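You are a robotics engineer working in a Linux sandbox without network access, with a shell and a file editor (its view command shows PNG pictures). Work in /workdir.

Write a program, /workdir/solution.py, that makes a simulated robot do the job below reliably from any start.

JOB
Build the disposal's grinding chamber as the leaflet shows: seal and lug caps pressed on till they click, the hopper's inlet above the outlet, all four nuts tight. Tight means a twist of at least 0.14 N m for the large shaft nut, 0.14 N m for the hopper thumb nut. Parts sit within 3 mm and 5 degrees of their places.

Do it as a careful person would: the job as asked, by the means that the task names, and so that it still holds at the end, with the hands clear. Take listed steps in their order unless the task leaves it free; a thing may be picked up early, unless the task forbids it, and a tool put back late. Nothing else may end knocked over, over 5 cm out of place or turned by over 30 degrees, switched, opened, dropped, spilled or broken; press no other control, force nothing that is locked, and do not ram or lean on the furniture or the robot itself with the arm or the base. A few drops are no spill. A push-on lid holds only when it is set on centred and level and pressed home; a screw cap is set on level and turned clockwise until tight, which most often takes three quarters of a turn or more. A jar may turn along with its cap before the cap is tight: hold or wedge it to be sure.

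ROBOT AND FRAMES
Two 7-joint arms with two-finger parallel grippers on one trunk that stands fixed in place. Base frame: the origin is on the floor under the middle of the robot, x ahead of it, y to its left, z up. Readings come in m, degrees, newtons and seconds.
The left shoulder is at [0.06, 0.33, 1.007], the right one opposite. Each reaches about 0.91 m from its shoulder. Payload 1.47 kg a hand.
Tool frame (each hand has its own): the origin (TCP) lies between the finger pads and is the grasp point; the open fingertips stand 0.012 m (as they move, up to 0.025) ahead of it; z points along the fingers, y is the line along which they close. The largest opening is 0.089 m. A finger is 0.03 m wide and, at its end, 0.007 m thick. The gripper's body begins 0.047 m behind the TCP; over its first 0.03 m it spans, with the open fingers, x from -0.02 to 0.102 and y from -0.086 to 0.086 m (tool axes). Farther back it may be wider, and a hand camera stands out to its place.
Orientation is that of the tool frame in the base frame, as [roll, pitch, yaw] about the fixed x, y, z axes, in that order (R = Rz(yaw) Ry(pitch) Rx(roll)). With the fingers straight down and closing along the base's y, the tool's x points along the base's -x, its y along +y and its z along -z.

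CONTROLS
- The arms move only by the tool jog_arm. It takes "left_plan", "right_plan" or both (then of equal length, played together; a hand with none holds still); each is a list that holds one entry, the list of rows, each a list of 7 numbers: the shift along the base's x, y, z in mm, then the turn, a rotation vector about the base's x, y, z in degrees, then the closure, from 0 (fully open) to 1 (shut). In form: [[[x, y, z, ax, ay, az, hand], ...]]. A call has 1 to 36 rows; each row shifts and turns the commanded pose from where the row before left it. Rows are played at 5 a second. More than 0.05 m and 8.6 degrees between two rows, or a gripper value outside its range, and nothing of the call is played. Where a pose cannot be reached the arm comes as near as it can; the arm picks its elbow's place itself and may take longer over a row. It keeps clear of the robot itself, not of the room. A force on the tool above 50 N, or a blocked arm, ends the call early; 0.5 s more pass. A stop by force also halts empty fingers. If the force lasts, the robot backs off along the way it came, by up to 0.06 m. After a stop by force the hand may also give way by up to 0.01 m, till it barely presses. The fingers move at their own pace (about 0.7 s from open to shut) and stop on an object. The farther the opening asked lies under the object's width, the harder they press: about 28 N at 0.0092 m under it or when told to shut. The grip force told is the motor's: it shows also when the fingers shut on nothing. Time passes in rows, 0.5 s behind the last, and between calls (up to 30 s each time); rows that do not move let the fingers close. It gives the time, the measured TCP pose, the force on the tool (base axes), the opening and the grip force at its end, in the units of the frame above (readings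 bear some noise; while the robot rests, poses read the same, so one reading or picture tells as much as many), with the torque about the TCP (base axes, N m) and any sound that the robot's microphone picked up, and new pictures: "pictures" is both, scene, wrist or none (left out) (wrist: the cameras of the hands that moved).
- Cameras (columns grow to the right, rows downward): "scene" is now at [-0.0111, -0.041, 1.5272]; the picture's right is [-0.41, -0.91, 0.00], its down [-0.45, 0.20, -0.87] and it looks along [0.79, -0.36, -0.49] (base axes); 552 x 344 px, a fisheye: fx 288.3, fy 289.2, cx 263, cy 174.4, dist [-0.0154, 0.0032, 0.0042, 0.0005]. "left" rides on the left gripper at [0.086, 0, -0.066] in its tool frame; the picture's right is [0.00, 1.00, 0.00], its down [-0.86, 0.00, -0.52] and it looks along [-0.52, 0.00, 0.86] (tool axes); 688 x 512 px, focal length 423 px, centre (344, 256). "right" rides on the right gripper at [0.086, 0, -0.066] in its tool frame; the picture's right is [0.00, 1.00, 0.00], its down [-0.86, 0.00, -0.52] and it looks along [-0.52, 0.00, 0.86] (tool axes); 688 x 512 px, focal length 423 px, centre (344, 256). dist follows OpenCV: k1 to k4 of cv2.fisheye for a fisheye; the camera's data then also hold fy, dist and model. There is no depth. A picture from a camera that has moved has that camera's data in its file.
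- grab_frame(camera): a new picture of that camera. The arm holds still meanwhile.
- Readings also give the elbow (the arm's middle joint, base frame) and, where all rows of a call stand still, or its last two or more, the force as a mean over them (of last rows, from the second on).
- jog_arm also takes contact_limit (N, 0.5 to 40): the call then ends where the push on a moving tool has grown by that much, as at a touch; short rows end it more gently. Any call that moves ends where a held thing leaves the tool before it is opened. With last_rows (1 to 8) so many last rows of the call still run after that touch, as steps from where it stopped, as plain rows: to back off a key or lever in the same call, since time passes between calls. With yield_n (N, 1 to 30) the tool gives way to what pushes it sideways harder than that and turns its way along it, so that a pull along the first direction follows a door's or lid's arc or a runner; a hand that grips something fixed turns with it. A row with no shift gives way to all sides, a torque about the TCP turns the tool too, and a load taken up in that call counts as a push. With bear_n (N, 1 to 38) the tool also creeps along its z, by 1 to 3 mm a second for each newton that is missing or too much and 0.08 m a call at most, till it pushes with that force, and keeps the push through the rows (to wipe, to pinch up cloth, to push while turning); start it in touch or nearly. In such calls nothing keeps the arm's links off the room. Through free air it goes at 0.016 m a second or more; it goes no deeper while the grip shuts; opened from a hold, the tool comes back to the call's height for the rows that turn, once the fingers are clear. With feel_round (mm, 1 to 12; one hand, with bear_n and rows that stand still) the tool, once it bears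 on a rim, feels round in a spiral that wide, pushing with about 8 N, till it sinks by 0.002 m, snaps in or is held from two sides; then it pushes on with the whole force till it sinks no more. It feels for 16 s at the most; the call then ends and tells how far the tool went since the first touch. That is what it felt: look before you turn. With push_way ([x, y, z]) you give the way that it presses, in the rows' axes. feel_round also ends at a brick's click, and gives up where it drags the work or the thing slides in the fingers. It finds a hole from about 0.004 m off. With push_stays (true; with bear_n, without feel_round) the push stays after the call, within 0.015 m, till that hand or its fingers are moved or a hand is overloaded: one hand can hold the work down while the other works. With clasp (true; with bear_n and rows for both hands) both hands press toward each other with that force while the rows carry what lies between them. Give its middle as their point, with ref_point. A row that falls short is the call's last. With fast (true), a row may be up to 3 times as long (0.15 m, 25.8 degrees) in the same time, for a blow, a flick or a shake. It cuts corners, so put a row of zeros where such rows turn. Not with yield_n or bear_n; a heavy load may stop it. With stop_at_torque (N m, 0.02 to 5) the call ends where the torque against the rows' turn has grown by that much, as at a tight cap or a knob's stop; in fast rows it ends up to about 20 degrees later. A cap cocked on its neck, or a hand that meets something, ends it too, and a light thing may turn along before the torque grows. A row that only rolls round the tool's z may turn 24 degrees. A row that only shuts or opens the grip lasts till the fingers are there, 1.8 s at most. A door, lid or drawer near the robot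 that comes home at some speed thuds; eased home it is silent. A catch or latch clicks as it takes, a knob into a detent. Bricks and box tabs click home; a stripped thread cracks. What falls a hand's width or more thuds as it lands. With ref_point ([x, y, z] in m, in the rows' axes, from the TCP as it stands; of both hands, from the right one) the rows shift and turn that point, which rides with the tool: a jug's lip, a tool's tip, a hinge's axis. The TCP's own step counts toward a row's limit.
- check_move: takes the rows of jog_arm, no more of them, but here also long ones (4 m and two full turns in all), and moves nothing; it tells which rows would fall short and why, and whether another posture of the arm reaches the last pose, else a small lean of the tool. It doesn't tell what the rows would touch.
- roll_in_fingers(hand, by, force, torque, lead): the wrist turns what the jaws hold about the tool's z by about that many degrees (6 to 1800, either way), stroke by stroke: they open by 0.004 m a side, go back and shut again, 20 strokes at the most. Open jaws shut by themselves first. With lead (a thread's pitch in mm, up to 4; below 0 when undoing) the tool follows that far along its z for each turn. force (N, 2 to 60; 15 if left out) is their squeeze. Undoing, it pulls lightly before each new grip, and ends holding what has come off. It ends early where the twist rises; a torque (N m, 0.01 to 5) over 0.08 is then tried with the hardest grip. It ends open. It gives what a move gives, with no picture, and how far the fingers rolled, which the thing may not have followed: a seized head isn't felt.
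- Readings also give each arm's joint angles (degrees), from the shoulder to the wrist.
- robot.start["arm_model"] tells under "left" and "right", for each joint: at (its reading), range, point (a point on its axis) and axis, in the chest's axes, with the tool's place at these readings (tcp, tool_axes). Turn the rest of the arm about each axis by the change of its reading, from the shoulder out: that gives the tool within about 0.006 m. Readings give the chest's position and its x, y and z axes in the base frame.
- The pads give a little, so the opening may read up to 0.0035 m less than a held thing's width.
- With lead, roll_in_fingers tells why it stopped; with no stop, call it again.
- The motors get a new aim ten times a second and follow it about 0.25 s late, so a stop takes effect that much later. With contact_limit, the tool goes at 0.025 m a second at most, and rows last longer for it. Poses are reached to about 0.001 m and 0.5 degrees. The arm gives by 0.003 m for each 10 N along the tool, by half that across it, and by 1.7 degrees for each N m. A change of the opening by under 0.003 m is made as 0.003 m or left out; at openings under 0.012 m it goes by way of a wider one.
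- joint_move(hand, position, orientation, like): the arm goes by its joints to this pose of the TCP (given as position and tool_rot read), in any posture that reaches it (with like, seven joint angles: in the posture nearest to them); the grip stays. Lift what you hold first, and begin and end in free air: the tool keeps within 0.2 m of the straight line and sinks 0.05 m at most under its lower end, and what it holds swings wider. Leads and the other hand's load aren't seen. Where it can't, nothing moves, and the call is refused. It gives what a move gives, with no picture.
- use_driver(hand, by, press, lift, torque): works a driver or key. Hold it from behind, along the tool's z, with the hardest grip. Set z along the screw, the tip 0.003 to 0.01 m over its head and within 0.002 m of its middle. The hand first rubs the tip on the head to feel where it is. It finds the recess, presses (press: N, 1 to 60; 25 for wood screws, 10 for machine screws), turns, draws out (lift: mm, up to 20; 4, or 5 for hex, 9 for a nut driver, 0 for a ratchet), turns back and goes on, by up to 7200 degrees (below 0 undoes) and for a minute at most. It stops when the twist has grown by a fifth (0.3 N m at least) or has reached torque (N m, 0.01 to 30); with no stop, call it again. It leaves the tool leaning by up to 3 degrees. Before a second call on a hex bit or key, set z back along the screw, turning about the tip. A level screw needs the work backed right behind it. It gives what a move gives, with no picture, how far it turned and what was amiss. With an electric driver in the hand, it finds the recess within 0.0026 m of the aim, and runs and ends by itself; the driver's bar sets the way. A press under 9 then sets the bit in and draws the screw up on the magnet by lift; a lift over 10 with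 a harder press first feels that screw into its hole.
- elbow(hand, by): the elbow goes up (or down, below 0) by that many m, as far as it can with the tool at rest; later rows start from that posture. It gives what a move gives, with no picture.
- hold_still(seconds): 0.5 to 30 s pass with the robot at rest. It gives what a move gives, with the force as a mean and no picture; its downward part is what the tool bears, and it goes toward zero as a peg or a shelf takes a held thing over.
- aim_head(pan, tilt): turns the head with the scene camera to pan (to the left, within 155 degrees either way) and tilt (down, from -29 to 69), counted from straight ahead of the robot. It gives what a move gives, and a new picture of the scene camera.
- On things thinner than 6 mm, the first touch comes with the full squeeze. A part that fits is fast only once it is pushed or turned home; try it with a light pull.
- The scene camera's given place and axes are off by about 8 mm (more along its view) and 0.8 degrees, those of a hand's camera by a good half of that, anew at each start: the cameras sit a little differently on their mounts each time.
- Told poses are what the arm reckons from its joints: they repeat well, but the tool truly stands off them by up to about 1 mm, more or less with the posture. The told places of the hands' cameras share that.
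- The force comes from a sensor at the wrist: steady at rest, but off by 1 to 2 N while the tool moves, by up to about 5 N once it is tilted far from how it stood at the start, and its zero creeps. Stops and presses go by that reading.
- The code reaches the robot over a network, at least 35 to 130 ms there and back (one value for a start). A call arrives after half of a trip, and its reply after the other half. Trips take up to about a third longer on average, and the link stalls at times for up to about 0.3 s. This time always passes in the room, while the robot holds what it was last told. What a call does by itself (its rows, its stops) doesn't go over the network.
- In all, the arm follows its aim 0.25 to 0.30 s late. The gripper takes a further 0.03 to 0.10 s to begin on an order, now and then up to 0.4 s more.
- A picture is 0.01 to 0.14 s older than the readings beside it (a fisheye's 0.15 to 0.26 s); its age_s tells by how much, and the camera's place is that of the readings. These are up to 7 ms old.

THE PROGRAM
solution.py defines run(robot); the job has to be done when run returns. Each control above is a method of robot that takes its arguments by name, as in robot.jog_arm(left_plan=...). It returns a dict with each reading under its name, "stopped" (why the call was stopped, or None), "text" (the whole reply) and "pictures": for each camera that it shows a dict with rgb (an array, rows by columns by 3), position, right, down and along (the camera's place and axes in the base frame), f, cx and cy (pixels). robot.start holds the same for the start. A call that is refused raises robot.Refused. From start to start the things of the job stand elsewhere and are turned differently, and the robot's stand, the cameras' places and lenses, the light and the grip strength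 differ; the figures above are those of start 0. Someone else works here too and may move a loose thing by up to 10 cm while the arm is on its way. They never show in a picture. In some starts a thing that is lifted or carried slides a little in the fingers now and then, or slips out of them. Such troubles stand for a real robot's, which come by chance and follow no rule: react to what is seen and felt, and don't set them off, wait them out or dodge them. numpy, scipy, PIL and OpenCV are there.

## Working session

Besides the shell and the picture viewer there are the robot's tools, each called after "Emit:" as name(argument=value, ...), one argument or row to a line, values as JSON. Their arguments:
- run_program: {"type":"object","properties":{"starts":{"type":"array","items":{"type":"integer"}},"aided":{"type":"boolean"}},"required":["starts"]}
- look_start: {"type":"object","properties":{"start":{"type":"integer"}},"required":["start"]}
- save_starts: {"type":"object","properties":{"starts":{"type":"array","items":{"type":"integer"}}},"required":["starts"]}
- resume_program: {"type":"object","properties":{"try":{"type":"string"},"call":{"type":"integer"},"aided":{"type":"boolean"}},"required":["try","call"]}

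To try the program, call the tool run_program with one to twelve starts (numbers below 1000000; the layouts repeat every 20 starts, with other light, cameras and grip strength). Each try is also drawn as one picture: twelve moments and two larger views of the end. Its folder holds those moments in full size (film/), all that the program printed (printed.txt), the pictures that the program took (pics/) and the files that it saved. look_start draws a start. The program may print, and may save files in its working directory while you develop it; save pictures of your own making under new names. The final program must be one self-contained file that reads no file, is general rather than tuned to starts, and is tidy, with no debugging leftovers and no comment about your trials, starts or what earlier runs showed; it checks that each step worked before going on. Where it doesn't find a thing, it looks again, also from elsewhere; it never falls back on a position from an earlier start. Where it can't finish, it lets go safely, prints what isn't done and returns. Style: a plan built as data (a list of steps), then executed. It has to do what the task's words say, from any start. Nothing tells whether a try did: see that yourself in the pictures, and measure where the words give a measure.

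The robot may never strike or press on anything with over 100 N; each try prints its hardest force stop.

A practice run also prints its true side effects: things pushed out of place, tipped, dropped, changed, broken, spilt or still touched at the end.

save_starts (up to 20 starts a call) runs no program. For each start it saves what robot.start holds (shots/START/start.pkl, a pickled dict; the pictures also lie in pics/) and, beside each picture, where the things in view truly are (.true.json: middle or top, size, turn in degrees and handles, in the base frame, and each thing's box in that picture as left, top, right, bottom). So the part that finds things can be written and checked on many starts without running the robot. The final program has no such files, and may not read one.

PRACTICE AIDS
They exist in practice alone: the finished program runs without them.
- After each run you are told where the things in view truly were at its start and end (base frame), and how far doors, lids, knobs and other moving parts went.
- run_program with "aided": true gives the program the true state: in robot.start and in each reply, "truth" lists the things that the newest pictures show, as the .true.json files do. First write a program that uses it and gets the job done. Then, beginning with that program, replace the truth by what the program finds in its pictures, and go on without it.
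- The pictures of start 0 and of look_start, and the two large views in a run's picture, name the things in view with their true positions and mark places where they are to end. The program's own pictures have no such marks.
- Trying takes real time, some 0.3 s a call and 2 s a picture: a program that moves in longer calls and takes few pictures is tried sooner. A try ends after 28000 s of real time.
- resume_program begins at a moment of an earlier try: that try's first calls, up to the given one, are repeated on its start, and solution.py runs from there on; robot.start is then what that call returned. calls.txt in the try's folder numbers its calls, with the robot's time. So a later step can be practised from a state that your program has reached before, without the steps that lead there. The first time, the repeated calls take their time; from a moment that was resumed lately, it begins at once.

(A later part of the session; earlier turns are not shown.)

```bash
cd /workdir; cat src/g_build.py; cat dev/x_log.py dev/calls.py dev/o.sh dev/ed.py dev/build.py
```

```text
# ---------------------------------------------------------------- the steps

SNUG, TIGHT = 0.11, 0.17        # N m; the job asks for 0.14
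GIVE = 0.06                     # mm that the hand yields between strokes for each newton that pushes it aside
SHAFT_GRIP = Grip(12.4, 12, slack=16)


@dataclass
class Survey:
    """Find a tray to one side of the motor, and its parts."""
    side: float
    tray: Kind
    parts: list

    def __str__(self):
        return f"finding the {self.tray.name}"

    def do(self, builder):
        builder.survey(self.side, self.tray, self.parts)


@dataclass
class Chore:
    """Something that is done to the motor as a whole."""
    text: str
    do: object

    def __str__(self):
        return self.text


@dataclass
class Mount:
    """Put a part on. Heights count from its seat, which is given in the frame of the motor or of the fitted `guide`."""
    kind: Kind
    seat: np.ndarray
    entry: float                # the height at which it begins to slide over something
    rests: float = 0.0          # the height up to which it may stay before it is pressed, screwed or let fall
    guide: Kind = MOTOR
    snaps: bool = False         # whether it is pressed on till it clicks
    pitch: float = 0.0          # of its thread
    drop: float = 0.0           # the height at which the fingers have to let it go

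    def __str__(self):
        return f"fitting a {self.kind.name}"

    def do(self, builder):
        builder.mount(self)


class Builder(Mover):
    home = None

    def guide(self, step):
        return next(thing for thing in (self.motor, *self.fitted) if thing.kind is step.guide)

    def seat(self, step):
        return self.guide(step).pose @ step.seat if step.guide.period else frame(self.guide(step).place, self.motor.pose[:3, :3]) @ step.seat

    def examine(self, thing, view, turns=(0,), lift=0.5):
        """A thing that has hardly moved, as a picture shows it; it may have made one of the turns."""
        slack = [1, 1, lift, 0, 0, 2 * bool(thing.kind.period)]
        return max((fit(thing.kind, thing.pose @ level(yaw=turn), [view], slack, self.things(thing), (4, 3, 2, 1.5, 1, 1))
                    for turn in turns), key=lambda seen: seen.score)

    def track(self, guide, view):
        """Updates the pose of the motor or a fitted part from a picture, and tells whether it is still about where it was."""
        seen = self.examine(guide, view, (-7, -3.5, 0, 3.5, 7) if guide.kind is FLYWHEEL else (0,))
        print("  track", guide.kind.name, (seen.place - guide.place).round(2), round(wrap(yaw_of(seen.pose) - yaw_of(guide.pose)), 2), round(seen.score, 2))
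        if seen.score < 0.4:
            return False
        riders = {MOTOR: self.fitted, FLYWHEEL: [t for t in self.fitted if t.kind in (LUG, CAP)]}.get(guide.kind, [])
        for rider in riders:
            rider.pose = seen.pose @ inv(guide.pose) @ rider.pose
        guide.pose = seen.pose
        return True

    def mount(self, step):
        for _ in range(4):
            part = min((t for t in self.loose if t.kind is step.kind), key=lambda t: apart(t.pose, self.motor.pose))
            try:
                seat = self.seat(step)
                strokes = self.strokes(step, part) if step.pitch else {}
                facing = {arm: stroke[1] for arm, stroke in strokes.items()}
                arm = self.bring(part, shifted(seat, step.drop * UP), step.entry + HOVER - step.drop, facing)
                self.insert(arm, step)
                if step.pitch:
                    self.screw(arm, step, *strokes[arm])
                if step.snaps:
                    self.press(arm, step)
                self.let_go(arm)
                self.confirm(arm, step, part)
                self.loose.remove(part)
                self.fitted.append(part)
                return
            except Trouble as trouble:
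                print(f"{step}: {trouble}")
                raise
        raise Trouble("it did not work")

    def insert(self, arm, step):
        part, arm.clicked = arm.load, False
        self.travel(arm, shifted(self.seat(step), (step.entry + HOVER) * UP) @ inv(arm.hold))
        for _ in range(3):
            view = arm.look()
            self.gauge(arm, view)
            if not self.track(self.guide(step), view):
                raise Trouble("the motor is not where it was")
            seat = self.seat(step)
            goal = seat @ inv(arm.hold)
            arm.glide(shifted(goal, (step.entry + 3) * UP), 4)
            arm.feel(shifted(goal, (step.drop - 3) * UP), 1.8)
            print("  down", (part.place - seat[:3, 3]).round(2), arm.reading("force"))
            if part.place[2] > seat[2, 3] + step.rests + 1:
                arm.feel(shifted(arm.pose, (seat[2, 3] + step.drop - 3 - part.place[2]) * UP), 1.5, 6)
                print("  again", (part.place - seat[:3, 3]).round(2), arm.reading("force"))
            if part.place[2] > seat[2, 3] + step.rests + 2:
                arm.play([arm.row()] * 3, bear_n=8, feel_round=3, push_way=[0, 0, -1])
                print("  felt", (part.place - seat[:3, 3]).round(2), arm.reading("force"), arm.readings["stopped"][:90])
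                if part.place[2] > seat[2, 3] + step.rests:
                    arm.feel(shifted(arm.pose, (seat[2, 3] + step.drop - 3 - part.place[2]) * UP), 1.8)
            if part.place[2] <= seat[2, 3] + step.rests + 2:
                return
            arm.rise(seat[2, 3] + step.entry + HOVER - part.place[2], 4)
        raise Trouble("it does not go on")

    def press(self, arm, step):
        """Presses the held part on till it clicks. A soft one is let go and pressed on its top."""
        part, grip = arm.load, step.kind.grip
        if grip.squeeze < 5:
            self.let_go(arm, part.shape.high + 4)
            arm.open_to(grip.width - 15)
        for force in (14, 22, 32):
            arm.feel(shifted(arm.pose, -25 * UP), 1.5, force + 8 * (grip.squeeze < 5))
            print("  press", force, arm.clicked, round(arm.pose[2, 3] - self.seat(step)[2, 3] - fingertips(arm.opening), 1), arm.reading("force"))
            if arm.clicked:
                if not arm.load:
                    arm.rise(4)
                arm.load = part
                return
        raise Trouble("it does not click")

    def strokes(self, step, part):
        """For each arm that can turn a nut on its seat, the azimuths between which it can."""
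        seat, grip, strokes = self.seat(step), step.kind.grip, {}
        for arm in self.arms:
            azimuths = arm.radial(seat[:3, 3]) + np.arange(-178, 179, 4)
            tools = [frame(seat[:3, 3]) @ grasp(grip, azimuth, 0) for azimuth in azimuths]
            free = np.isfinite(self.strain(arm, tools, grip.width + grip.slack - 2, step.entry + HOVER, self.things(part)))
            runs = np.flatnonzero(np.diff(np.r_[0, free, 0])).reshape(-1, 2)
            if len(runs) and np.diff(runs).max() > 4:
                first, last = runs[np.diff(runs).argmax()]
                middle, half = (azimuths[first] + azimuths[last - 1]) / 2, min(57, (azimuths[last - 1] - azimuths[first]) / 2)
                strokes[arm] = middle - half, middle + half
        if not strokes:
            raise Trouble("no hand has room to turn it")
        return strokes

    def screw(self, arm, step, low, high):
        """Runs a nut down and twists it tight: to the twist that counts, then beyond it, and once more as a check."""
        grip, part, seat = step.kind.grip, arm.load, self.seat(step)
        wide, middle, turned = grip.width + 5, (low + high) / 2, 0.0
        arm.load = None

        def roll(angle, pace, opening):
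            count = int(abs(angle) / pace) + 1
            return [arm.row(step.pitch * angle / count / 360 * UP, angle / count * UP, opening)] * count + [arm.row(opening=opening)]

        def twist(torque, squeeze, pace, span):
            nonlocal turned
            arm.asked = grip.width - squeeze
            height = seat[2, 3] + grip.tips + max(0, step.rests - 2 - step.pitch * turned / 360)
            shift = [*arm.reading("force")[:2] * GIVE, height + fingertips(grip.width) - arm.pose[2, 3]]
            rows = [arm.row(opening=wide), arm.row(shift, opening=wide), *roll(high - middle - wrap(yaw_of(arm.pose) - middle), 23, wide)]
            onward = [arm.row(), *roll(-span, pace, arm.asked)]
            again = [arm.row(opening=wide), *roll(span, 23, wide), *onward]
            repeats = (ROWS - 1 - len(rows) - len(onward)) // len(again) * (pace > 20)
            stopped = arm.play([*rows, *onward, *again * repeats, arm.row()], stop_at_torque=torque)
            print(f"[{turned:.0f}{' STOP' * bool(stopped)} {torque} M{arm.reading('moment')[2]:.2f} F{norm(arm.reading('force')):.0f} a{high - yaw_of(arm.pose):.0f}]", end="")
            if stopped and not re.search("torque|twist", stopped):
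                raise Trouble(stopped)
            if arm.opening < grip.width - 2.8:
                raise Trouble("the nut is not between the fingers")
            turned += span * (repeats + 1) / (1 + bool(stopped))
            return bool(stopped)

        arm.play([arm.row(-0.5 * UP), *roll(low - high, 23, arm.asked)])
        while turned < 360 * (3 + 1.5 * step.rests / step.pitch):
            if twist(SNUG, 4, 23, high - low):
                firmly = [twist(torque, 12, 4, min(high - low, 70)) for torque in (TIGHT, TIGHT + 0.06, TIGHT)]
                if firmly[-1] and any(firmly[:2]):
                    arm.load = part
                    print(" stroke", round(high - low))
                    return
        raise Trouble("the nut does not get tight")

    def confirm(self, arm, step, part):
        """Checks in a picture that the part is on its seat."""
        self.track(self.guide(step), view := arm.look())
        seat = self.seat(step)
        slack = [0.5, 0.5, 4, 0, 0, 3 * bool(part.kind.period)]
        seen = fit(part.kind, seat, [view], slack, self.things(part), (5, 4, 3, 2, 1.5, 1, 1))
        print("  CONFIRM", (seen.place - seat[:3, 3]).round(2), round(wrap(yaw_of(seen.pose) - yaw_of(seat)), 1), round(seen.score, 2))
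        part.pose = frame((*seen.place[:2], seat[2, 3]), seen.pose[:3, :3])

    def true_up(self):
        """Turns the flywheel, which has play on its shaft, back by a cap, and then each lug by itself."""
        wheel, caps, lugs = ([t for t in self.fitted if t.kind is kind] for kind in (FLYWHEEL, CAP, LUG))
        wheel, arm = wheel[0], self.arms[1]
        for _ in range(6):
            view = self.overlook(wheel.place, arm, 200, wrap(yaw_of(self.motor.pose) + 90 - arm.radial(wheel.place), 180))[1]
            if not (self.track(self.motor, view) and self.track(wheel, view)):
                self.relocate(self.motor, arm)
                continue
            for lug in lugs:
                lug.pose = self.examine(lug, view, range(-12, 13, 6)).pose
            askew = {t: wrap(yaw_of(t.pose) - yaw_of(self.motor.pose), t.kind.period) for t in (wheel, *lugs)}
            print("  askew", np.round(list(askew.values()), 1))
            if not (thing := next((t for t in askew if abs(askew[t]) > 2.2), None)):
                return
            self.twiddle(arm, min(caps, key=lambda cap: apart(cap.pose, arm.pose)) if thing is wheel else thing, thing.place, -askew[thing])
        raise Trouble("they stay askew")

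    def twiddle(self, arm, part, pivot, angle):
        """Takes hold of a fitted part and turns it about a pivot."""
        grip = part.kind.grip
        tools = [level(part.place, yaw_of(self.motor.pose if part.kind is CAP else part.pose)) @ grasp(grip, azimuth, 0) for azimuth in (0, 180)]
        tool = tools[self.strain(arm, tools, grip.width + grip.slack, 30, self.things()).argmin()]
        arm.open_to(grip.width + grip.slack)
        self.travel(arm, shifted(tool, 35 * UP))
        if not arm.feel(tool, 3):
            arm.open_to(grip.width - grip.squeeze)
            arm.glide(level(pivot, angle) @ level(-pivot) @ arm.pose, 1)
            arm.open_to(grip.width + grip.slack)
        arm.rise(35)

    # the motor as a whole

    def needs(self, motor):
        """The poses of the tools that are the hardest to reach, for a pose of the motor."""
        nuts = [(self.arms[1], motor @ stud @ shifted(grasp(THUMB_NUT.grip, 0, 0), 35 * UP)) for stud in STUDS]
        arm = self.nearest_arm(next(t for t in self.loose if t.kind is GASKET).place)
        return nuts + [(arm, frame(motor[:3, 3] + 45 * UP) @ grasp(GASKET.grip, arm.radial(motor[:3, 3]) - 90, 0, 1))]

    def comfortable(self, motors, margin):
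        fine = np.ones(len(motors), bool)
        for column in zip(*map(self.needs, motors)):
            arm = column[0][0]
            places = [pose[:3, 3] + (REACH_MARGIN + margin) * heading(arm.radial(pose[:3, 3])) for _, pose in column]
            fine &= arm.reaches([frame(place, attitude(arm.radial(place))) for place in places])
        return fine

    def draw_motor(self):
        """Pulls the motor by its shaft until the hands reach all its studs."""
        self.home = self.motor.place.copy()
        for _ in range(3):
            if self.comfortable([self.motor.pose], 2)[0]:
                return
            back = bearing(-self.motor.place)
            shifts = np.array([far * heading(back + aside) for far in range(15, 181, 5) for aside in range(-60, 61, 6)])
            shifts = shifts[self.comfortable([shifted(self.motor.pose, shift) for shift in shifts], 10)]
            if not len(shifts):
                break
            base = Shape(*[solid for solid in MOTOR.shape.solids if solid.rough])
            gaps = np.min([self.clearance(base, [shifted(self.motor.pose, share * shift + 8 * UP) for shift in shifts],
                                          self.things(self.motor), 8) for share in (0.5, 1)], 0)
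            best = (norm(shifts, axis=1) + 15 * (8 - gaps)).argmin()
            print("DRAW", shifts[best].round(), gaps[best])
            self.pull(self.arms[1], shifts[best])
        raise Trouble("the motor's studs are out of reach")

    def pull(self, arm, shift):
        tools = [frame(self.motor.place) @ grasp(SHAFT_GRIP, bearing(shift) + side * turn, lean)
                 for lean in range(0, 31, 5) for turn in (90, 105, 120, 135) for side in (-1, 1)]
        costs = self.strain(arm, tools, SHAFT_GRIP.width + SHAFT_GRIP.slack, 50, self.things()) + np.arange(len(tools))
        if not np.isfinite(costs).any():
            raise Trouble("the motor is out of reach")
        on_shaft = inv(self.motor.pose) @ tools[costs.argmin()]
        self.travel(arm, shifted(self.motor.pose @ on_shaft, 50 * UP))
        arm.open_to(SHAFT_GRIP.width + SHAFT_GRIP.slack)
        if self.track(self.motor, arm.look()) and not arm.feel(self.motor.pose @ on_shaft, 4):
            arm.open_to(0)
            arm.glide(shifted(arm.pose, shift * (1 + 2 / norm(shift))), 4)
            print("  pulled", arm.reading("force"), arm.opening)
            arm.open_to(SHAFT_GRIP.width + SHAFT_GRIP.slack)
            self.move_motor(shifted(self.motor.pose, shift))
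        arm.rise(50)
        self.relocate(self.motor, arm)
        print("  motor", (self.motor.place - self.home).round(1), round(yaw_of(self.motor.pose), 1))

    def return_motor(self):
        """Pushes the motor back to where it stood, low on its body so that it can't tip."""
        arm = self.arms[1]
        for _ in range(3):
            way = (self.home - self.motor.place) * (1, 1, 0)
            print("RETURN", way.round(1), round(yaw_of(self.motor.pose), 1))
            if norm(way) < 25:
                return
            ahead = way / norm(way)
            point = self.motor.place + (55 - FLANGE) * UP - 62 * ahead
            tools = [frame(point - fingertips(26) * axes[:, 2], axes) for axes in (attitude(bearing(way), lean) for lean in range(55, 86, 5))]
            costs = sum(self.strain(arm, [shifted(tool, -back * ahead) for tool in tools], 26, 0, self.things()) for back in (8, 65))
            if not np.isfinite(costs).any():
                break
            touch = tools[costs.argmin()]
            print("   lean", 180 - tilt_of(touch), costs.round())
            arm.open_to(26)
            self.travel(arm, shifted(touch, -65 * ahead))
            if arm.feel(shifted(touch, 15 * ahead), 4):
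                print("  touch", (arm.pose[:3, 3] - touch[:3, 3]).round(1))
                arm.glide(shifted(arm.pose, way + 5 * ahead), 4)
                print("  pushed", arm.reading("force"))
                self.move_motor(shifted(self.motor.pose, way))
            arm.glide(shifted(arm.pose, -65 * ahead), 12)
            self.relocate(self.motor, arm)
        raise Trouble("the motor is not back in its place")

    def clear_hands(self):
        for arm in self.arms:
            self.rest(arm)


# ---------------------------------------------------------------- the plan

PLAN = [
    Chore("finding the motor", Builder.find_motor),
    Survey(-90, PARTS_TRAY, [(RING, 1), (FLYWHEEL, 1), (SEAL, 1), (SPACER, 1), (SHAFT_NUT, 1), (CAP, 2), (LUG, 2), (THUMB_NUT, 3)]),
    Survey(90, HOPPER_TRAY, [(GASKET, 1), (HOPPER, 1)]),
    Chore("drawing the motor within reach", Builder.draw_motor),
    Mount(SEAL, level(), entry=50, rests=9, snaps=True),
    Mount(SPACER, level(9 * UP), entry=41),
    Mount(FLYWHEEL, level(19 * UP), entry=31),
    Mount(SHAFT_NUT, level(39 * UP), entry=11, rests=9.5, pitch=1.25),
    *[Mount(LUG, shifted(pin, 4 * UP), entry=15, guide=FLYWHEEL) for pin in PINS],
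    *[Mount(CAP, shifted(pin, 13.5 * UP), entry=5.5, rests=2.5, guide=FLYWHEEL, snaps=True) for pin in PINS],
    Chore("truing up the flywheel and its lugs", Builder.true_up),
    Mount(RING, level(), entry=51),
    Mount(GASKET, level(), entry=51, rests=32.5, drop=32, guide=RING),
    Mount(HOPPER, level(8 * UP), entry=43),
    *[Mount(THUMB_NUT, shifted(stud, 13 * UP), entry=13, rests=7, pitch=1.0) for stud in STUDS],
    Chore("pushing the motor back to its place", Builder.return_motor),
    Chore("clearing the hands", Builder.clear_hands),
]


def run(robot):
    builder = Builder(robot)
    for number, step in enumerate(PLAN):
        try:
            step.do(builder)
        except Trouble as trouble:
            print(f"Stopped while {step}: {trouble}.")
            print("Not done: " + "; ".join(map(str, PLAN[number:])) + ".")
            return
    print("The grinding chamber is built.")
import pickle as _pk, traceback as _tb
_LOG, _B = [], []
class _Logged:
    def __init__(s, r): s.r = r; s.start = r.start; s.Refused = r.Refused; s.n = 0; _LOG.append(dict(name='start', n=0, reply=s.slim(r.start)))
    def slim(s, o): return {**o, 'pictures': {k: {a: b for a, b in p.items() if a != 'rgb'} for k, p in (o.get('pictures') or {}).items()}}
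    def __getattr__(s, name):
        def f(**k):
            s.n += 1
            e = dict(name=name, n=s.n, args=k); _LOG.append(e)
            o = getattr(s.r, name)(**k); e['reply'] = s.slim(o)
            if name == 'grab_frame' and _B:
                b = _B[0]; arm = b.arms[k['camera'] == 'right']
                e['state'] = dict(things=[(t.kind.name, t.pose.copy(), t is arm.load, t in b.fitted) for t in b.things()], mount=arm.mount.copy(), hold=arm.hold.copy(), tool=arm.pose, opening=arm.opening, where=[f.name for f in _tb.extract_stack()[-6:-2]])
            return o
        return f
_init = Builder.__init__
def _i(s, r): _init(s, r); _B[:] = [s]
Builder.__init__ = _i
_run = run
def run(robot):
    try: _run(_Logged(robot))
    finally: _pk.dump(_LOG, open('log.pkl', 'wb'))
import builtins as _bi
_out = open('out.txt', 'w')
def print(*a, **k):
    _bi.print(*a, **k, file=_out, flush=True)
    if str(a[0] if a else '').startswith(('Stopped', 'The ', 'fitting')): _bi.print(*a, **k)
from lib import *
def load(run): return pickle.load(open(f'/workdir/runs/{run}/log.pkl','rb'))
def show(L,a=0,b=9999):
    for e in L:
        if not a<=e['n']<=b or 'reply' not in e or e['n']==0: continue
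        k=e['args'];o=e['reply'];h='left' if 'left_plan' in k or k.get('hand')=='left' or k.get('camera')=='left' else 'right'
        if e['name'] in('hold_still','grab_frame'): continue
        rows=k.get(h+'_plan',[[]])[0];T=Rotation.from_euler('xyz',o[h+'_tool_rot'],degrees=True).as_matrix()
        print(e['n'],'%.0f'%o['clock'],e['name'][:5],h[0],len(rows) or '',np.sum(rows,0)[:6].round(1) if rows else '',{a:b for a,b in k.items() if a in('contact_limit','bear_n','feel_round')} or '','->',(1000*np.array(o[h+'_position'])).round(1),'az%.0f'%bearing(T[:,0]),'w%.1f'%(1000*o[h+'_opening']),'F',np.array(o[h+'_force']),'M%.2f'%o[h+'_moment'][2],(o['stopped'] or '')[:110],*[l for l in o['text'].splitlines() if 'heard' in l])
KINDS={k.name:k for k in (MOTOR,PARTS_TRAY,HOPPER_TRAY,SEAL,SPACER,FLYWHEEL,SHAFT_NUT,LUG,CAP,RING,GASKET,HOPPER,THUMB_NUT)}
def looks(run):
    """(entry, view, things, load) for each picture"""
    L=load(run);files=sorted(glob.glob(f'/workdir/runs/{run}/pics/*_[lr]*.png'))[2:];out=[]
    for e,f in zip([e for e in L if 'state' in e],files):
        s=e['state'];v=view(f,s['mount']);v.hand=Thing(hand_kind(round(s['opening'])),s['tool'])
        T=[Thing(KINDS[n],p) for n,p,_,_ in s['things']];ld=[t for t,x in zip(T,s['things']) if x[2]]
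        out.append((e,v,T,ld[0] if ld else None))
    return out
if __name__=='__main__': show(load(sys.argv[1]),*map(int,sys.argv[2:]))
# compact output of a run
grep -v "spot\|^Not done\|  grip" /workdir/runs/$1/out.txt | sed 's/  slid .*//; s/\[ */[/g; s/  */ /g; s/ \]/]/g; s/stopped in row [0-9]* ([a-z]* hand)://; s/; the commanded.*//' | awk '/^ firm/{n++; if(n%3) next} {printf "%s%s", (/^ /?";":"\n"), $0}' | cut -c1-${2:-700}; echo
def sub(f,*pairs):
    f='/workdir/src/'+f;s=open(f).read()
    for a,b in zip(pairs[::2],pairs[1::2]):
        assert a in s,a
        s=s.replace(a,b)
    open(f,'w').write(s)
def cut(f,a,b,new):
    f='/workdir/src/'+f;s=open(f).read();i=s.index(a);j=s.index(b,i+1) if b else len(s);open(f,'w').write(s[:i]+new+s[j:])
import sys,glob
src=''.join(open(f).read() for f in sorted(glob.glob('/workdir/src/[a-z]_*.py')))
for f in sys.argv[1:]: src+='\n'+open(f).read()
open('/workdir/solution.py','w').write(src.rstrip()+'\n')
```

```bash
cd /workdir; cat dev/lib.py dev/mock.py dev/t6.py dev/mont.py; ls runs | tail -20; ls runs/020_start14 runs/020_start14/film; for s in 6 14; do sh dev/o.sh 020_start$s 900; done
```

```text
import sys,glob,json,pickle,time,os
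src=''.join(open(f).read() for f in sorted(glob.glob('/workdir/src/[a-z]_*.py')))
exec(compile(src,'solution.py','exec'))
from PIL import Image,ImageDraw
np.set_printoptions(precision=2,suppress=True,linewidth=180)
def pic(f):
    j=json.load(open(f.replace('.png','.json')));j['rgb']=cv2.imread(f)[...,::-1].copy();return j
CAM=frame((86,0,-66),Rotation.from_matrix(np.array([[0,1,0],[-.855,0,-.5185],[-.5185,0,.855]]).T).as_matrix())
def view(f,mount=np.eye(4),w=None):
    v=View(pic(f),mount);v.name=f
    if 'scene' not in f:
        v.tool=v.told@inv(CAM)
        if w is not None: v.hand=Thing(hand_kind(w),v.tool)
    return v
def mnt(c): return frame(c[:3],spin(c[3:]))
R1=mnt([2.36,.5,6.1,-.32,.03,-.12]);L1=mnt([4.6,1.9,-3.5,-.22,-.46,.28])
def overlay(v,things,s=3,others=(),rough=True,crop=True,size=600,gamma=.7):
    im=cv2.resize(((v.rgb/255.)**gamma*255).astype(np.uint8),None,fx=s,fy=s,interpolation=cv2.INTER_CUBIC);U=[]
    for t in things:
        P,W=t.shape.edges(apply(inv(t.pose),v.eye),rough);P=apply(t.pose,P);W=W@t.pose[:3,:3].T;k=v.shows(P,[o for o in (*others,*things) if o is not t])
        if not k.any(): continue
        n,f,c=v.nearest_edges(P[k],W[k],1);uv=v.project(P[k]);U.append(uv)
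        for p,o,w in zip(uv,norm(f-uv,axis=1),c): cv2.circle(im,tuple(np.round(((p+.5)*s-.5)*16).astype(int)),18,(0,255,0) if o<.8 and w>.4 else (255,0,255),-1,cv2.LINE_AA,4)
    im=Image.fromarray(im)
    if crop and U:
        uv=np.concatenate(U);c=(uv.max(0)+uv.min(0))/2*s;h=(uv.max(0)-uv.min(0)).max()*s/2+8*s
        im=im.crop((c[0]-h,c[1]-h,c[0]+h,c[1]+h)).resize((size,size),Image.LANCZOS)
    else: im=im.resize((size,int(size*im.height/im.width)),Image.LANCZOS)
    ImageDraw.Draw(im).text((3,3),'/'.join(getattr(v,'name','').split('/')[-3::2]),fill=(255,255,0));return im
def sheet(ims,cols=3,out='/tmp/m.png'):
    w=max(i.width for i in ims);h=max(i.height for i in ims);M=Image.new('RGB',(w*cols,h*((len(ims)+cols-1)//cols)))
    for k,i in enumerate(ims): M.paste(i,((k%cols)*w,(k//cols)*h))
    M.save(out)
def desc(t): return '%-11s %s yaw %6.1f tilt %4.1f score %.2f'%(t.kind.name,t.place,yaw_of(t.pose),tilt_of(t.pose),t.score)
def tune(build,x,widths=(4,3,3,2,2,1.5,1,1),free=None):
    """build(x)->[(shape,pose,view,others)]; fits the numbers in x"""
    x=dict(x);free=free or list(x)
    def pts(x,keep=None):
        out=[]
        for n,(sh,T,v,oth) in enumerate(build(x)):
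            eye=apply(inv(T),v.eye);E=[(apply(s.at,p),w@s.at[:3,:3].T) for s in sh.solids for p,w in s.edges(apply(s.back,eye))]
            P,W=(np.concatenate(c) for c in zip(*E));out.append((P,W,sh,T,v,oth,eye))
        return out
    for w in widths:
        M=[]
        for P,W,sh,T,v,oth,eye in pts(x):
            k=~sh.hides(P,eye)&v.shows(apply(T,P),oth);M.append((k,*v.nearest_edges(apply(T,P[k]),W[k]@T[:3,:3].T,w)))
        def res(x):
            return np.concatenate([((o[4].project(apply(o[3],o[0][m[0]]))-m[2])*m[1]).sum(1) for o,m in zip(pts(x),M)])
        r=res(x);J=[]
        for k in free:
            try: J.append((res({**x,k:x[k]+1e-4})-r)/1e-4)
            except IndexError: J.append((r-res({**x,k:x[k]-1e-4}))/1e-4)
        J=np.array(J).T;w0=np.concatenate([m[3] for m in M]);dx=np.zeros(len(free))
        for it in range(5):
            ww=w0/(1+((r+J@dx)/(.6*w))**2);dx=-np.linalg.solve((J.T*ww)@J+1e-1*np.eye(len(free)),(J.T*ww)@r)
        for k,d in zip(free,dx): x[k]+=d
    print({k:round(float(v),2) for k,v in x.items()},round(np.mean((abs(r+J@dx)<1)*w0),2));return x
"""kinematic dry run of the whole plan with perfect vision"""
import lib
from lib import *
from lay import things
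NAMES={'compact disposal motor':MOTOR,'shaft spacer':SPACER,'flywheel':FLYWHEEL,'swivel lug':LUG,'grind ring':RING,'body gasket':GASKET,'hopper':HOPPER,'shaft seal':SEAL,'large shaft nut':SHAFT_NUT,'lug cap':CAP,'hopper thumb nut':THUMB_NUT}
OFF={MOTOR:(0,1.5),HOPPER:(0,8.4),LUG:(3.5,0)}
def world(s):
    out=[]
    for n,L in things(s).items():
        for t in L:
            if n in NAMES:
                k=NAMES[n];z=861 if k is MOTOR else t['foot_top_z'][0]*1000
                out.append(Thing(k,level((t['centre'][0]*1000,t['centre'][1]*1000,z),t['yaw'])@level(-np.r_[OFF.get(k,(0,0)),0])))
    seal=[t for t in out if t.kind is SEAL][0];gas=[t for t in out if t.kind is GASKET][0]
    out+=[Thing(PARTS_TRAY,seal.pose@level((85,117,-4))),Thing(HOPPER_TRAY,gas.pose@level(-RACK))]
    return out
class Robot:
    class Refused(Exception): pass
    def __init__(s,n):
        s.start=pickle.load(open(f'/workdir/shots/{n}/start.pkl','rb'));s.o=dict(s.start);s.calls=0;s.b=None;s.worst=(99,'')
    def put(s,h,T):
        arm=s.b.arms[h=='right'];q,ok=arm.solve(T)
        if not ok[0] and abs(q[0,6])<ROLL_LIMIT-1: print('   UNREACHABLE',h,T[:3,3],q[0].round())
        s.o=dict(s.o);s.o[h+'_position']=T[:3,3]/1000;s.o[h+'_tool_rot']=Rotation.from_matrix(T[:3,:3]).as_euler('xyz',degrees=True);s.o[h+'_joint angles']=q[0];s.o['text']='heard: snap';s.calls+=1;s.o['stopped']=None;return s.o
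    def joint_move(s,hand,position,orientation,like):
        arm=s.b.arms[hand=='right'];q0=arm.reading('joint angles');R,p,_,_=arm.forward(q0+np.linspace(0,1,25)[:,None]*(np.array(like)-q0));Ts=np.array([frame(b,a) for a,b in zip(R,p)])
        if s.b.motor:
            g=s.b.clearance(hand_kind(round(arm.opening),True).shape,Ts,s.b.things(arm.load),60).min()
            if arm.load: g=min(g,s.b.clearance(arm.load.shape,Ts@arm.hold,s.b.things(arm.load),60).min())
            if g<25: print('   LOW SWING',hand,round(g),Ts[0,:3,3],position)
        return s.put(hand,frame(np.array(position)*1000,Rotation.from_euler('xyz',orientation,degrees=True).as_matrix()))
    def jog_arm(s,left_plan=None,right_plan=None,**k):
        h='left' if left_plan else 'right';rows=(left_plan or right_plan)[0];arm=s.b.arms[h=='right'];T=arm.pose;assert len(rows)<=36;Ts=[]
        for r in rows: T=frame(T[:3,3]+r[:3],spin(r[3:6])@T[:3,:3]);Ts.append(T)
        if s.b.motor and 'contact_limit' not in k and norm(rows[0][:3])>13:
            g=s.b.clearance(hand_kind(round(arm.opening),True).shape,Ts[1:] or Ts,s.b.things(arm.load),60).min()
            if arm.load: g=min(g,s.b.clearance(arm.load.shape,np.array(Ts)@arm.hold,s.b.things(arm.load),60).min())
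            if g<3: print('   CLOSE GLIDE',h,round(g),Ts[0][:3,3],T[:3,3])
        s.put(h,T);w=(1-rows[-1][6])*89
        near=[t for t in s.b.loose if apart(t.pose,T)<t.kind.grip.offset+15 and T[2,3]<t.place[2]+t.shape.high+22+10*('stop_at_torque' in k)]
        s.o[h+'_opening']=max([w]+[t.kind.grip.width for t in near[:1]])/1000
        s.o[h+'_moment']=[0,0,.2*(abs(rows[-3][5] if len(rows)>3 else 0)+abs(rows[-4][5] if len(rows)>3 else 0)>5)]
        if 'stop_at_torque' in k: s.o['stopped']='torque'
        if 'contact_limit' in k and abs(rows[0][2])<.1: s.o['stopped']='touch'
        return s.o
    def hold_still(s,seconds): s.calls+=1;return s.o
class Dry(Builder):
    def track(s,*a): return True
    def spot(s,*a): return True
    def examine(s,t,*a): return t
    def gauge(s,*a): pass
    def relocate(s,t,arm=None): s.overlook(t.place,arm,330)
    def confirm(s,arm,step,part): part.pose=s.seat(step)
    def calibrate(s,arm,t): arm.calibrated=True;print('   CALIBRATE',arm.side)
Arm.look=lambda s:None
import builtins;P=builtins.print
def quiet(*a,**k):
    t=str(a[0]) if a else ''
    if t.startswith('PICK'): P(a[1].split()[-1]+':%s%d/%d'%(a[2][0],a[6],a[4]),end=' ')
    elif t.startswith(' stroke'): P('~%d'%a[1],end=' ')
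    elif t.startswith(('   ','DRAW','fitting','RETURN')): P(*a,end='; ')
builtins.print=quiet
for n in map(int,sys.argv[1:]):
    r=Robot(n);b=r.b=Dry(r);W=world(n);b.motor=[t for t in W if t.kind is MOTOR][0];b.trays=W[-2:];b.loose=[t for t in W if t.kind.grip];b.arms[1].calibrated=True;b.arms[0].calibrated=n!=6
    t=time.time();P('\n==',n,end=' ')
    try:
        for step in PLAN[3:]: step.do(b)
    except Trouble as e: P('TROUBLE',step,e)
    except Exception: import traceback; P(traceback.format_exc())
    P(round(time.time()-t),'s')
from calls import *
def multi(A,side,kind,shape,x0,which=0,rng=(0,999),maxd=330,at=-1,z=None,mount=None,others=False,free=None):
    t0=[t for t in A[at][2] if t.kind is kind][which];V=[];P=t0.pose.copy()
    if z: P[2,3]=z
    for e,v,T,ld in A:
        if side in v.name and rng[0]<=e['n']<=rng[1] and norm(v.eye-t0.place)<maxd and v.shows(apply(t0.pose,t0.shape.skin),[ld] if ld and ld.kind is not kind else []).mean()>.5:
            V.append((v,[t for t in T if t.kind is not kind] if others else []))
            if mount is not None: v.mount=mount
    x=dict(x0,x=0,y=0,yaw=0);print(kind.name,len(V),P[:3,3],end=' ')
    def build(x): return [(shape(x),shifted(P,[x['x'],x['y'],0])@level(yaw=x['yaw']),v,o) for v,o in V]
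    x=tune(build,x,free=[k for k in x if k!='yaw' or kind.period]);B=build(x);B.sort(key=lambda b:norm(b[2].eye-t0.place));return ([overlay(v,[Thing(Kind('',sh),T)],4,size=330,others=o) for sh,T,v,o in B[:6]]*6)[:6]
if __name__=='__main__':
    A=looks('019_start1');i=[k for k,a in enumerate(A) if a[0]['n']>85][0]
    ims=multi(A,'left',GASKET,lambda x:Shape(Round(x['r'],x['lo'],x['H'],x['h'],show='tbshl')),dict(r=64,lo=0,H=8,h=55),at=i,z=752,mount=L1,maxd=420,others=True,rng=(0,367))
    ims+=multi(A,'right',RING,lambda x:Shape(Round(x['r'],x['lo'],x['H'],x['h'],show='tbshl')),dict(r=54,lo=0,H=36,h=50.45),at=i,z=744,maxd=420,rng=(0,338))
    for w in range(2): r=multi(A,'right',CAP,lambda x:Shape(Round(x['r'],x['lo'],x['H'])),dict(r=7.5,lo=0,H=10),w,at=i,z=744,rng=(0,262),maxd=200)
    ims+=r
    for w in range(2): r=multi(A,'right',LUG,lambda x:Shape(Round(x['r'],x['lo'],x['H'],x['h'],show="tbshl"), Slab(mirrored([(6.2, 5.8), (x['n'], 4.15)]), x['lo'], x['H'], joined=True)),dict(r=8.5,lo=0,H=9,h=4,n=15.3),w,at=i,z=744,rng=(0,207),maxd=200)
    ims+=r
    for w in range(3): r=multi(A,'right',THUMB_NUT,lambda x:Shape(Round(x['r1'],1,x['H'],x['h'],show='th'),Round(x['r2'],x['lo'],x['H']-1,5,show='bs'),mark(x['m'],x['H'])),dict(r1=10.3,r2=10.8,lo=3,H=12,h=3.35,m=6.5),w,at=i,z=744,maxd=220)
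    ims+=r
    sheet(ims,6)
import sys, glob
from PIL import Image, ImageDraw
def mont(files, cols, out, rot=False, scale=1.0, crop=None):
    ims=[]
    for f in files:
        im=Image.open(f).convert('RGB')
        if crop: im=im.crop(crop)
        if rot: im=im.rotate(180)
        if scale!=1: im=im.resize((int(im.width*scale),int(im.height*scale)),Image.LANCZOS)
        ImageDraw.Draw(im).text((3,3),'/'.join(f.split('/')[-3::2]),fill=(255,255,0))
        ims.append(im)
    w=max(i.width for i in ims);h=max(i.height for i in ims)
    M=Image.new('RGB',(w*cols,h*((len(ims)+cols-1)//cols)))
    for k,i in enumerate(ims): M.paste(i,((k%cols)*w,(k//cols)*h))
    M.save(out)
if __name__=='__main__':
    import argparse
    p=argparse.ArgumentParser();p.add_argument('files',nargs='+');p.add_argument('-c',type=int,default=2);p.add_argument('-r',action='store_true');p.add_argument('-s',type=float,default=1);p.add_argument('-o',default='/tmp/m.png');p.add_argument('-k',default=None)
    a=p.parse_args();mont(a.files,a.c,a.o,a.r,a.s,tuple(map(int,a.k.split(','))) if a.k else None)
011_start1
012_start1
013_start1
014_start14
015_start0
015_start13
015_start6
015_start8
016_start13
016_start6
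017_start1
017_start3
018_start1
018_start3
019_start1
019_start3
020_start1
020_start14
020_start3
020_start6
runs/020_start14:
calls.txt
film
film.png
log.pkl
out.txt
pics
printed.txt
solution.py

runs/020_start14/film:
00_0s.png
01_28s.png
02_64s.png
03_94s.png
04_122s.png
05_157s.png
06_198s.png
07_246s.png
08_313s.png
09_415s.png
10_513s.png
11_628s.png

CAL right [3.6 0.4 0.52] [-0.11 0.47 -0.33] [517.88 -472.94 860.16] -53.43 0.88
PICK shaft seal right cost 0.2 lean 0 az -45 56.5; firm [-0.05 -0.13 -0.] [0.1 0.1 -0.] 0.62; track motor [0. 0.35 -0.14] -0.02 0.82; down [0.25 -0.16 9.] [0.1 0.2 0.6]; press 14 False 11.3 [-1.1 0.4 3.3]; press 22 True 10.4 [-2.4 -0.1 6.3]; track motor [0.01 0.07 -0.1] -0.0 0.82; CONFIRM [0.22 -0.03 0.74] 0.0 0.94
PICK shaft spacer right cost 0.2 lean 0 az -45 109.6; firm [0.16 -0.16 -0.] [0. 0. 0.] 0.72; track motor [-0.12 -0.25 0.02] 0.03 0.86; down [0.24 0.01 0.74] [-0.4 0.2 1.]; track motor [0.09 -0.12 0.1] -0.02 0.83; CONFIRM [0.02 -0.04 0.23] 0.0 0.81
PICK flywheel right cost 1.3 lean 0 az -103 148.2; firm [1.02 -0.3 -0.] [-0.1 -0.1 0.] 0.91; track motor [0.09 -0.05 0.05] 0.0 0.85; down [0.52 0.45 0.72] [0.2 0.2 -2.2]; track motor [0.08 0.38 0.19] 0.02 0.83; CONFIRM [0.51 0.1 0.64] -0.1 0.86
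PICK shaft nut right cost 1.2 lean 0 az -60 185.2; firm [1.56 -0.89 -0.] [0. -0.2 0.] 0.74; track motor [-0.1 -0.05 -0.23] -0.0 0.78; down [0.56 0.53 10.03] [0.5 0.6 0.6]
[0 0.11 M-0.02 F1 a113][228 0.11 M-0.03 F1 a114][456 0.11 M-0.04 F1 a114][684 0.11 M-0.04 F1 a114][912 0.11 M-0.01 F0 a114][1140 0.11 M-0.04 F0 a114][1368 0.11 M-0.04 F3 a114][1596 0.11 M-0.03 F2 a114][1824 STOP 0.11 M-0.15 F1 a99][1938 STOP 0.17 M-0.03 F1 a0][1973 STOP 0.23 M-0.11 F1 a2][2008 STOP 0.17 M-0.20 F1 a1] stroke 114; track motor [-0.19 -0.1 0.2] -0.0 0.82; CONFIRM [0.3 0.3 1.31] 0.0 0.92
PICK swivel lug right cost 2.8 lean 0 az -135 303.6; firm [0.35 0.15 -0.] [-0.1 0. -0.1] 0.85; track flywheel [0.01 -0.17 0.42] -0.01 0.96; down [-0.06 0.56 7.2] [0.1 0.7 0.3]; again [-0.04 -0.48 -0.8] [-1.4 1.2 4.2]; track flywheel [0.24 -0.07 0.02] 0.01 0.93; CONFIRM [-0.14 0.16 -0.88] 0.0 0.91
PICK swivel lug right cost 2.6 lean 0 az -135 340.7; firm [0.15 0.49 -0.] [0. 0.1 -0.1] 0.8; track flywheel [-0.25 -0.23 0.05] -0.02 0.95; down [0.22 -0.13 -0.07] [0.4 -0.2 0.8]; track flywheel [-0.17 -0.15 0.11] 0.06 0.9; CONFIRM [-0.08 0.14 -0.8] 0.8 0.86
PICK lug cap right cost 0.9 lean 0 az -45 374.4; firm [-0.25 -0.12 -0.] [0.1 0. 0.] 0.86; track flywheel [0.25 0.33 -0.22] -0.02 0.93; down [0.35 0.26 2.42] [-0.3 0.3 -0.2]; press 14 True 1.2 [-0.8 1.2 2.7]; track flywheel [0.12 -0.01 0.12] -1.4 0.95; CONFIRM [-0.08 0.05 -0.28] -0.0 0.85
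PICK lug cap right cost 0.8 lean 0 az -60 411.0
PICK lug cap right cost 2.4 lean 0 az -135 428.2; firm [0.33 -0.08 0.] [-0. 0. -0.] 0.87; track flywheel [-0.39 -0.45 -0.23] 0.03 0.94; down [0.02 0.2 3.16] [-0.5 0.7 -0.4]; press 14 True 0.1 [-0.6 1.1 1.2]; track flywheel [-0.47 0.35 0.22] 2.0 0.93; CONFIRM [0.01 -0.2 0.28] 0.0 0.85; track motor [0.33 -0.09 0.08] -0.05 0.9; track flywheel [0.01 0.56 0.17] 0.01 0.94; askew [0.6 0.4 0.9]
PICK grind ring right cost 3.3 lean 0 az -30 469.9; firm [0.27 -0.05 -0.] [0.3 0.1 -0.] 0.94; track motor [0.07 -0.16 -0.41] 0.07 0.84; down [-0.13 0.67 0.31] [-0.1 0. -1.4]; track motor [-0.14 0. 0.01] 0.05 0.84; CONFIRM [-0.33 0.49 0.19] -0.0 0.84
PICK body gasket right cost 6.8 lean 0 az 30 510.8; firm [-0.05 0.34 0.] [0. -0.1 -0.] 0.71; track grind ring [0.15 0. 0.29] -0.0 0.85; down [0.26 0.18 34.03] [-0.2 0.5 0.2]; again [0.46 0.18 34.03] [0.2 0.1 0.6]; track grind ring [0.39 0.35 0.1] -0.0 0.86; CONFIRM [0.27 1.26 -0.84] -0.0 0.88
PICK hopper right cost 21.8 lean 10 az -36 547.6; firm [-0.24 -0.39 0.] [-0.1 0. 0.1] 0.86; track motor [-0.55 -0.4 -0.] -0.24 0.12
fitting a hopper: the motor is not where it was
Stopped while fitting a hopper: the motor is not where it was.


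CAL right [3.41 -0.32 -2.39] [0.37 0.48 0.01] [715.95 -25.92 861.02] -167.35 0.89
CAL left [-3.06 -1.73 -4.44] [0.2 0.25 -0.05] [614.04 277.55 751.09] 0.0 0.94
DRAW [-133. -23. 0.] 7.868205918811412; track motor [-0.09 -0.16 -0.01] 0.03 0.85; pulled [11.3 -0.4 -0.2] 12.5; motor [-130.5 -23.3 0.7] -175.0
PICK shaft seal right cost 0.5 lean 0 az 0 138.0; firm [-0.08 0.31 -0.] [0.1 0. -0.] 0.6; track motor [-0.29 -0.33 -0.9] 0.06 0.83; down [-0. 0.27 2.07] [0. -0.1 0.8]; press 14 False 11.3 [-0.1 -0.2 1.]; press 22 True 10.1 [0.3 1.1 1.6]; track motor [-0.06 -0.07 0.11] 0.0 0.79; CONFIRM [0.1 0.02 0.69] 0.0 0.93
PICK shaft spacer right cost 0.0 lean 0 az 15 192.4; firm [0.27 0.06 -0.] [0. 0. 0.] 0.62; track motor [-0. -0.11 -0.1] -0.07 0.84; down [0.2 -0.17 27.26] [0.2 -0.3 -0.5]; again [0.24 0.16 0.76] [-1. -0.9 4.6]; track motor [-0.08 0.06 -0.12] 0.07 0.81; CONFIRM [0.2 0. 0.56] 0.0 0.82
PICK flywheel right cost 1.3 lean 0 az -59 233.2; firm [0.47 0.89 -0.] [0.1 -0.1 -5.1] 0.85; track motor [0.04 0.29 0.38] -0.0 0.85; down [-0.02 0.11 1.33] [0. -0.1 -2.]; again [-0.02 0.11 1.33] [-0.1 -0.3 -1.7]; track motor [0.32 -0.14 -0.07] -0.03 0.82; CONFIRM [0.33 0.14 0.74] 0.1 0.86
PICK shaft nut right cost 1.2 lean 0 az 15 272.5; firm [0.35 -0.14 -0.] [0.1 -0.1 0.] 0.86; track motor [0.02 -0.17 -0.09] -0.03 0.84; down [-0.19 0.44 9.04] [0. -0.2 0.4]
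[0 0.11 M-0.03 F3 a114][228 0.11 M0.00 F3 a114][456 0.11 M-0.01 F2 a114][684 0.11 M-0.02 F1 a114][912 0.11 M-0.02 F2 a114][1140 0.11 M-0.02 F0 a114][1368 0.11 M-0.03 F0 a114][1596 0.11 M-0.02 F0 a114][1824 0.11 M-0.04 F1 a114][2052 STOP 0.11 M-0.14 F0 a20][2166 STOP 0.17 M-0.12 F1 a2][2201 STOP 0.23 M-0.06 F0 a2][2236 STOP 0.17 M-0.07 F1 a1] stroke 114; track motor [-0.16 -0.05 -0.09] -0.01 0.85; CONFIRM [-0.01 0.34 1.59] 0.0 0.9
PICK swivel lug right cost 8.4 lean 0 az -89 398.2; firm [2.44 0.25 -0.] [-0.1 0. 1.3] 0.54; track flywheel [0.52 -0.27 0.97] -0.01 0.91; down [-0.47 0.89 0.3] [0. -0.7 0.9]; track flywheel [-0.72 0.48 -0.21] 0.82 0.93; CONFIRM [-0.01 0.24 -0.24] 0.5 0.82
PICK swivel lug right cost 2.1 lean 0 az 91 438.9; firm [-0.32 -0.24 -0.] [0.1 -0. 0.5] 0.82; track flywheel [-0.05 0.27 0.11] 0.02 0.88; down [0.19 0.31 -0.75] [-0.7 -0.8 2.7]; track flywheel [0.11 -0.18 0.12] -1.35 0.9; CONFIRM [-0.09 0.13 -0.7] -0.4 0.72
PICK lug cap right cost 0.7 lean 0 az 15 475.8; firm [0.21 0.11 0.] [0.1 0.1 0.] 0.84; track flywheel [0.11 0.09 -0.27] 0.06 0.9; down [-0.56 0.41 -0.36] [-1.4 -1.2 3.3]; press 14 True -0.7 [-0.8 -0.7 1.]; track flywheel [-0.78 -0.29 0.12] 1.59 0.89; CONFIRM [0.32 -0.08 0.45] -0.0 0.84
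PICK lug cap right cost 0.7 lean 0 az 0 511.4; firm [0.3 -0.15 -0.] [0.1 -0. 0.] 0.88; track flywheel [0.18 0.14 0.13] -0.03 0.91; down [0.64 0.72 3.75] [-0.1 -0.6 1.]; again [-0.56 -0.28 -0.85] [-0.3 -0.2 1.3]; press 14 True -0.3 [-2.3 -1.3 3.]; track flywheel [0.59 -0.11 -0.01] -1.75 0.91; CONFIRM [0.04 -0.01 0.03] 0.0 0.76; track motor [0.28 0.01 0.27] 0.05 0.89; track flywheel [0.13 -0.14 -0.23] -0.11 0.91; askew [-0.7 7.7 -1.5]; track motor [0.03 0.09 0.29] -0.02 0.87; track flywheel [-0.24 0.21 -0.09] 1.55 0.9; askew [0.9 2. -0.3]
PICK grind ring right cost 3.4 lean 0 az 15 574.0; firm [1.03 0.74 -0.] [-0.1 0. 0.] 0.23; track motor [-0.16 0.04 -0.65] 0.02 0.84; down [0.62 0.77 4.98] [0.4 -0.5 -1.1]; again [0.42 0.47 4.98] [0. -0.3 -1.]
```

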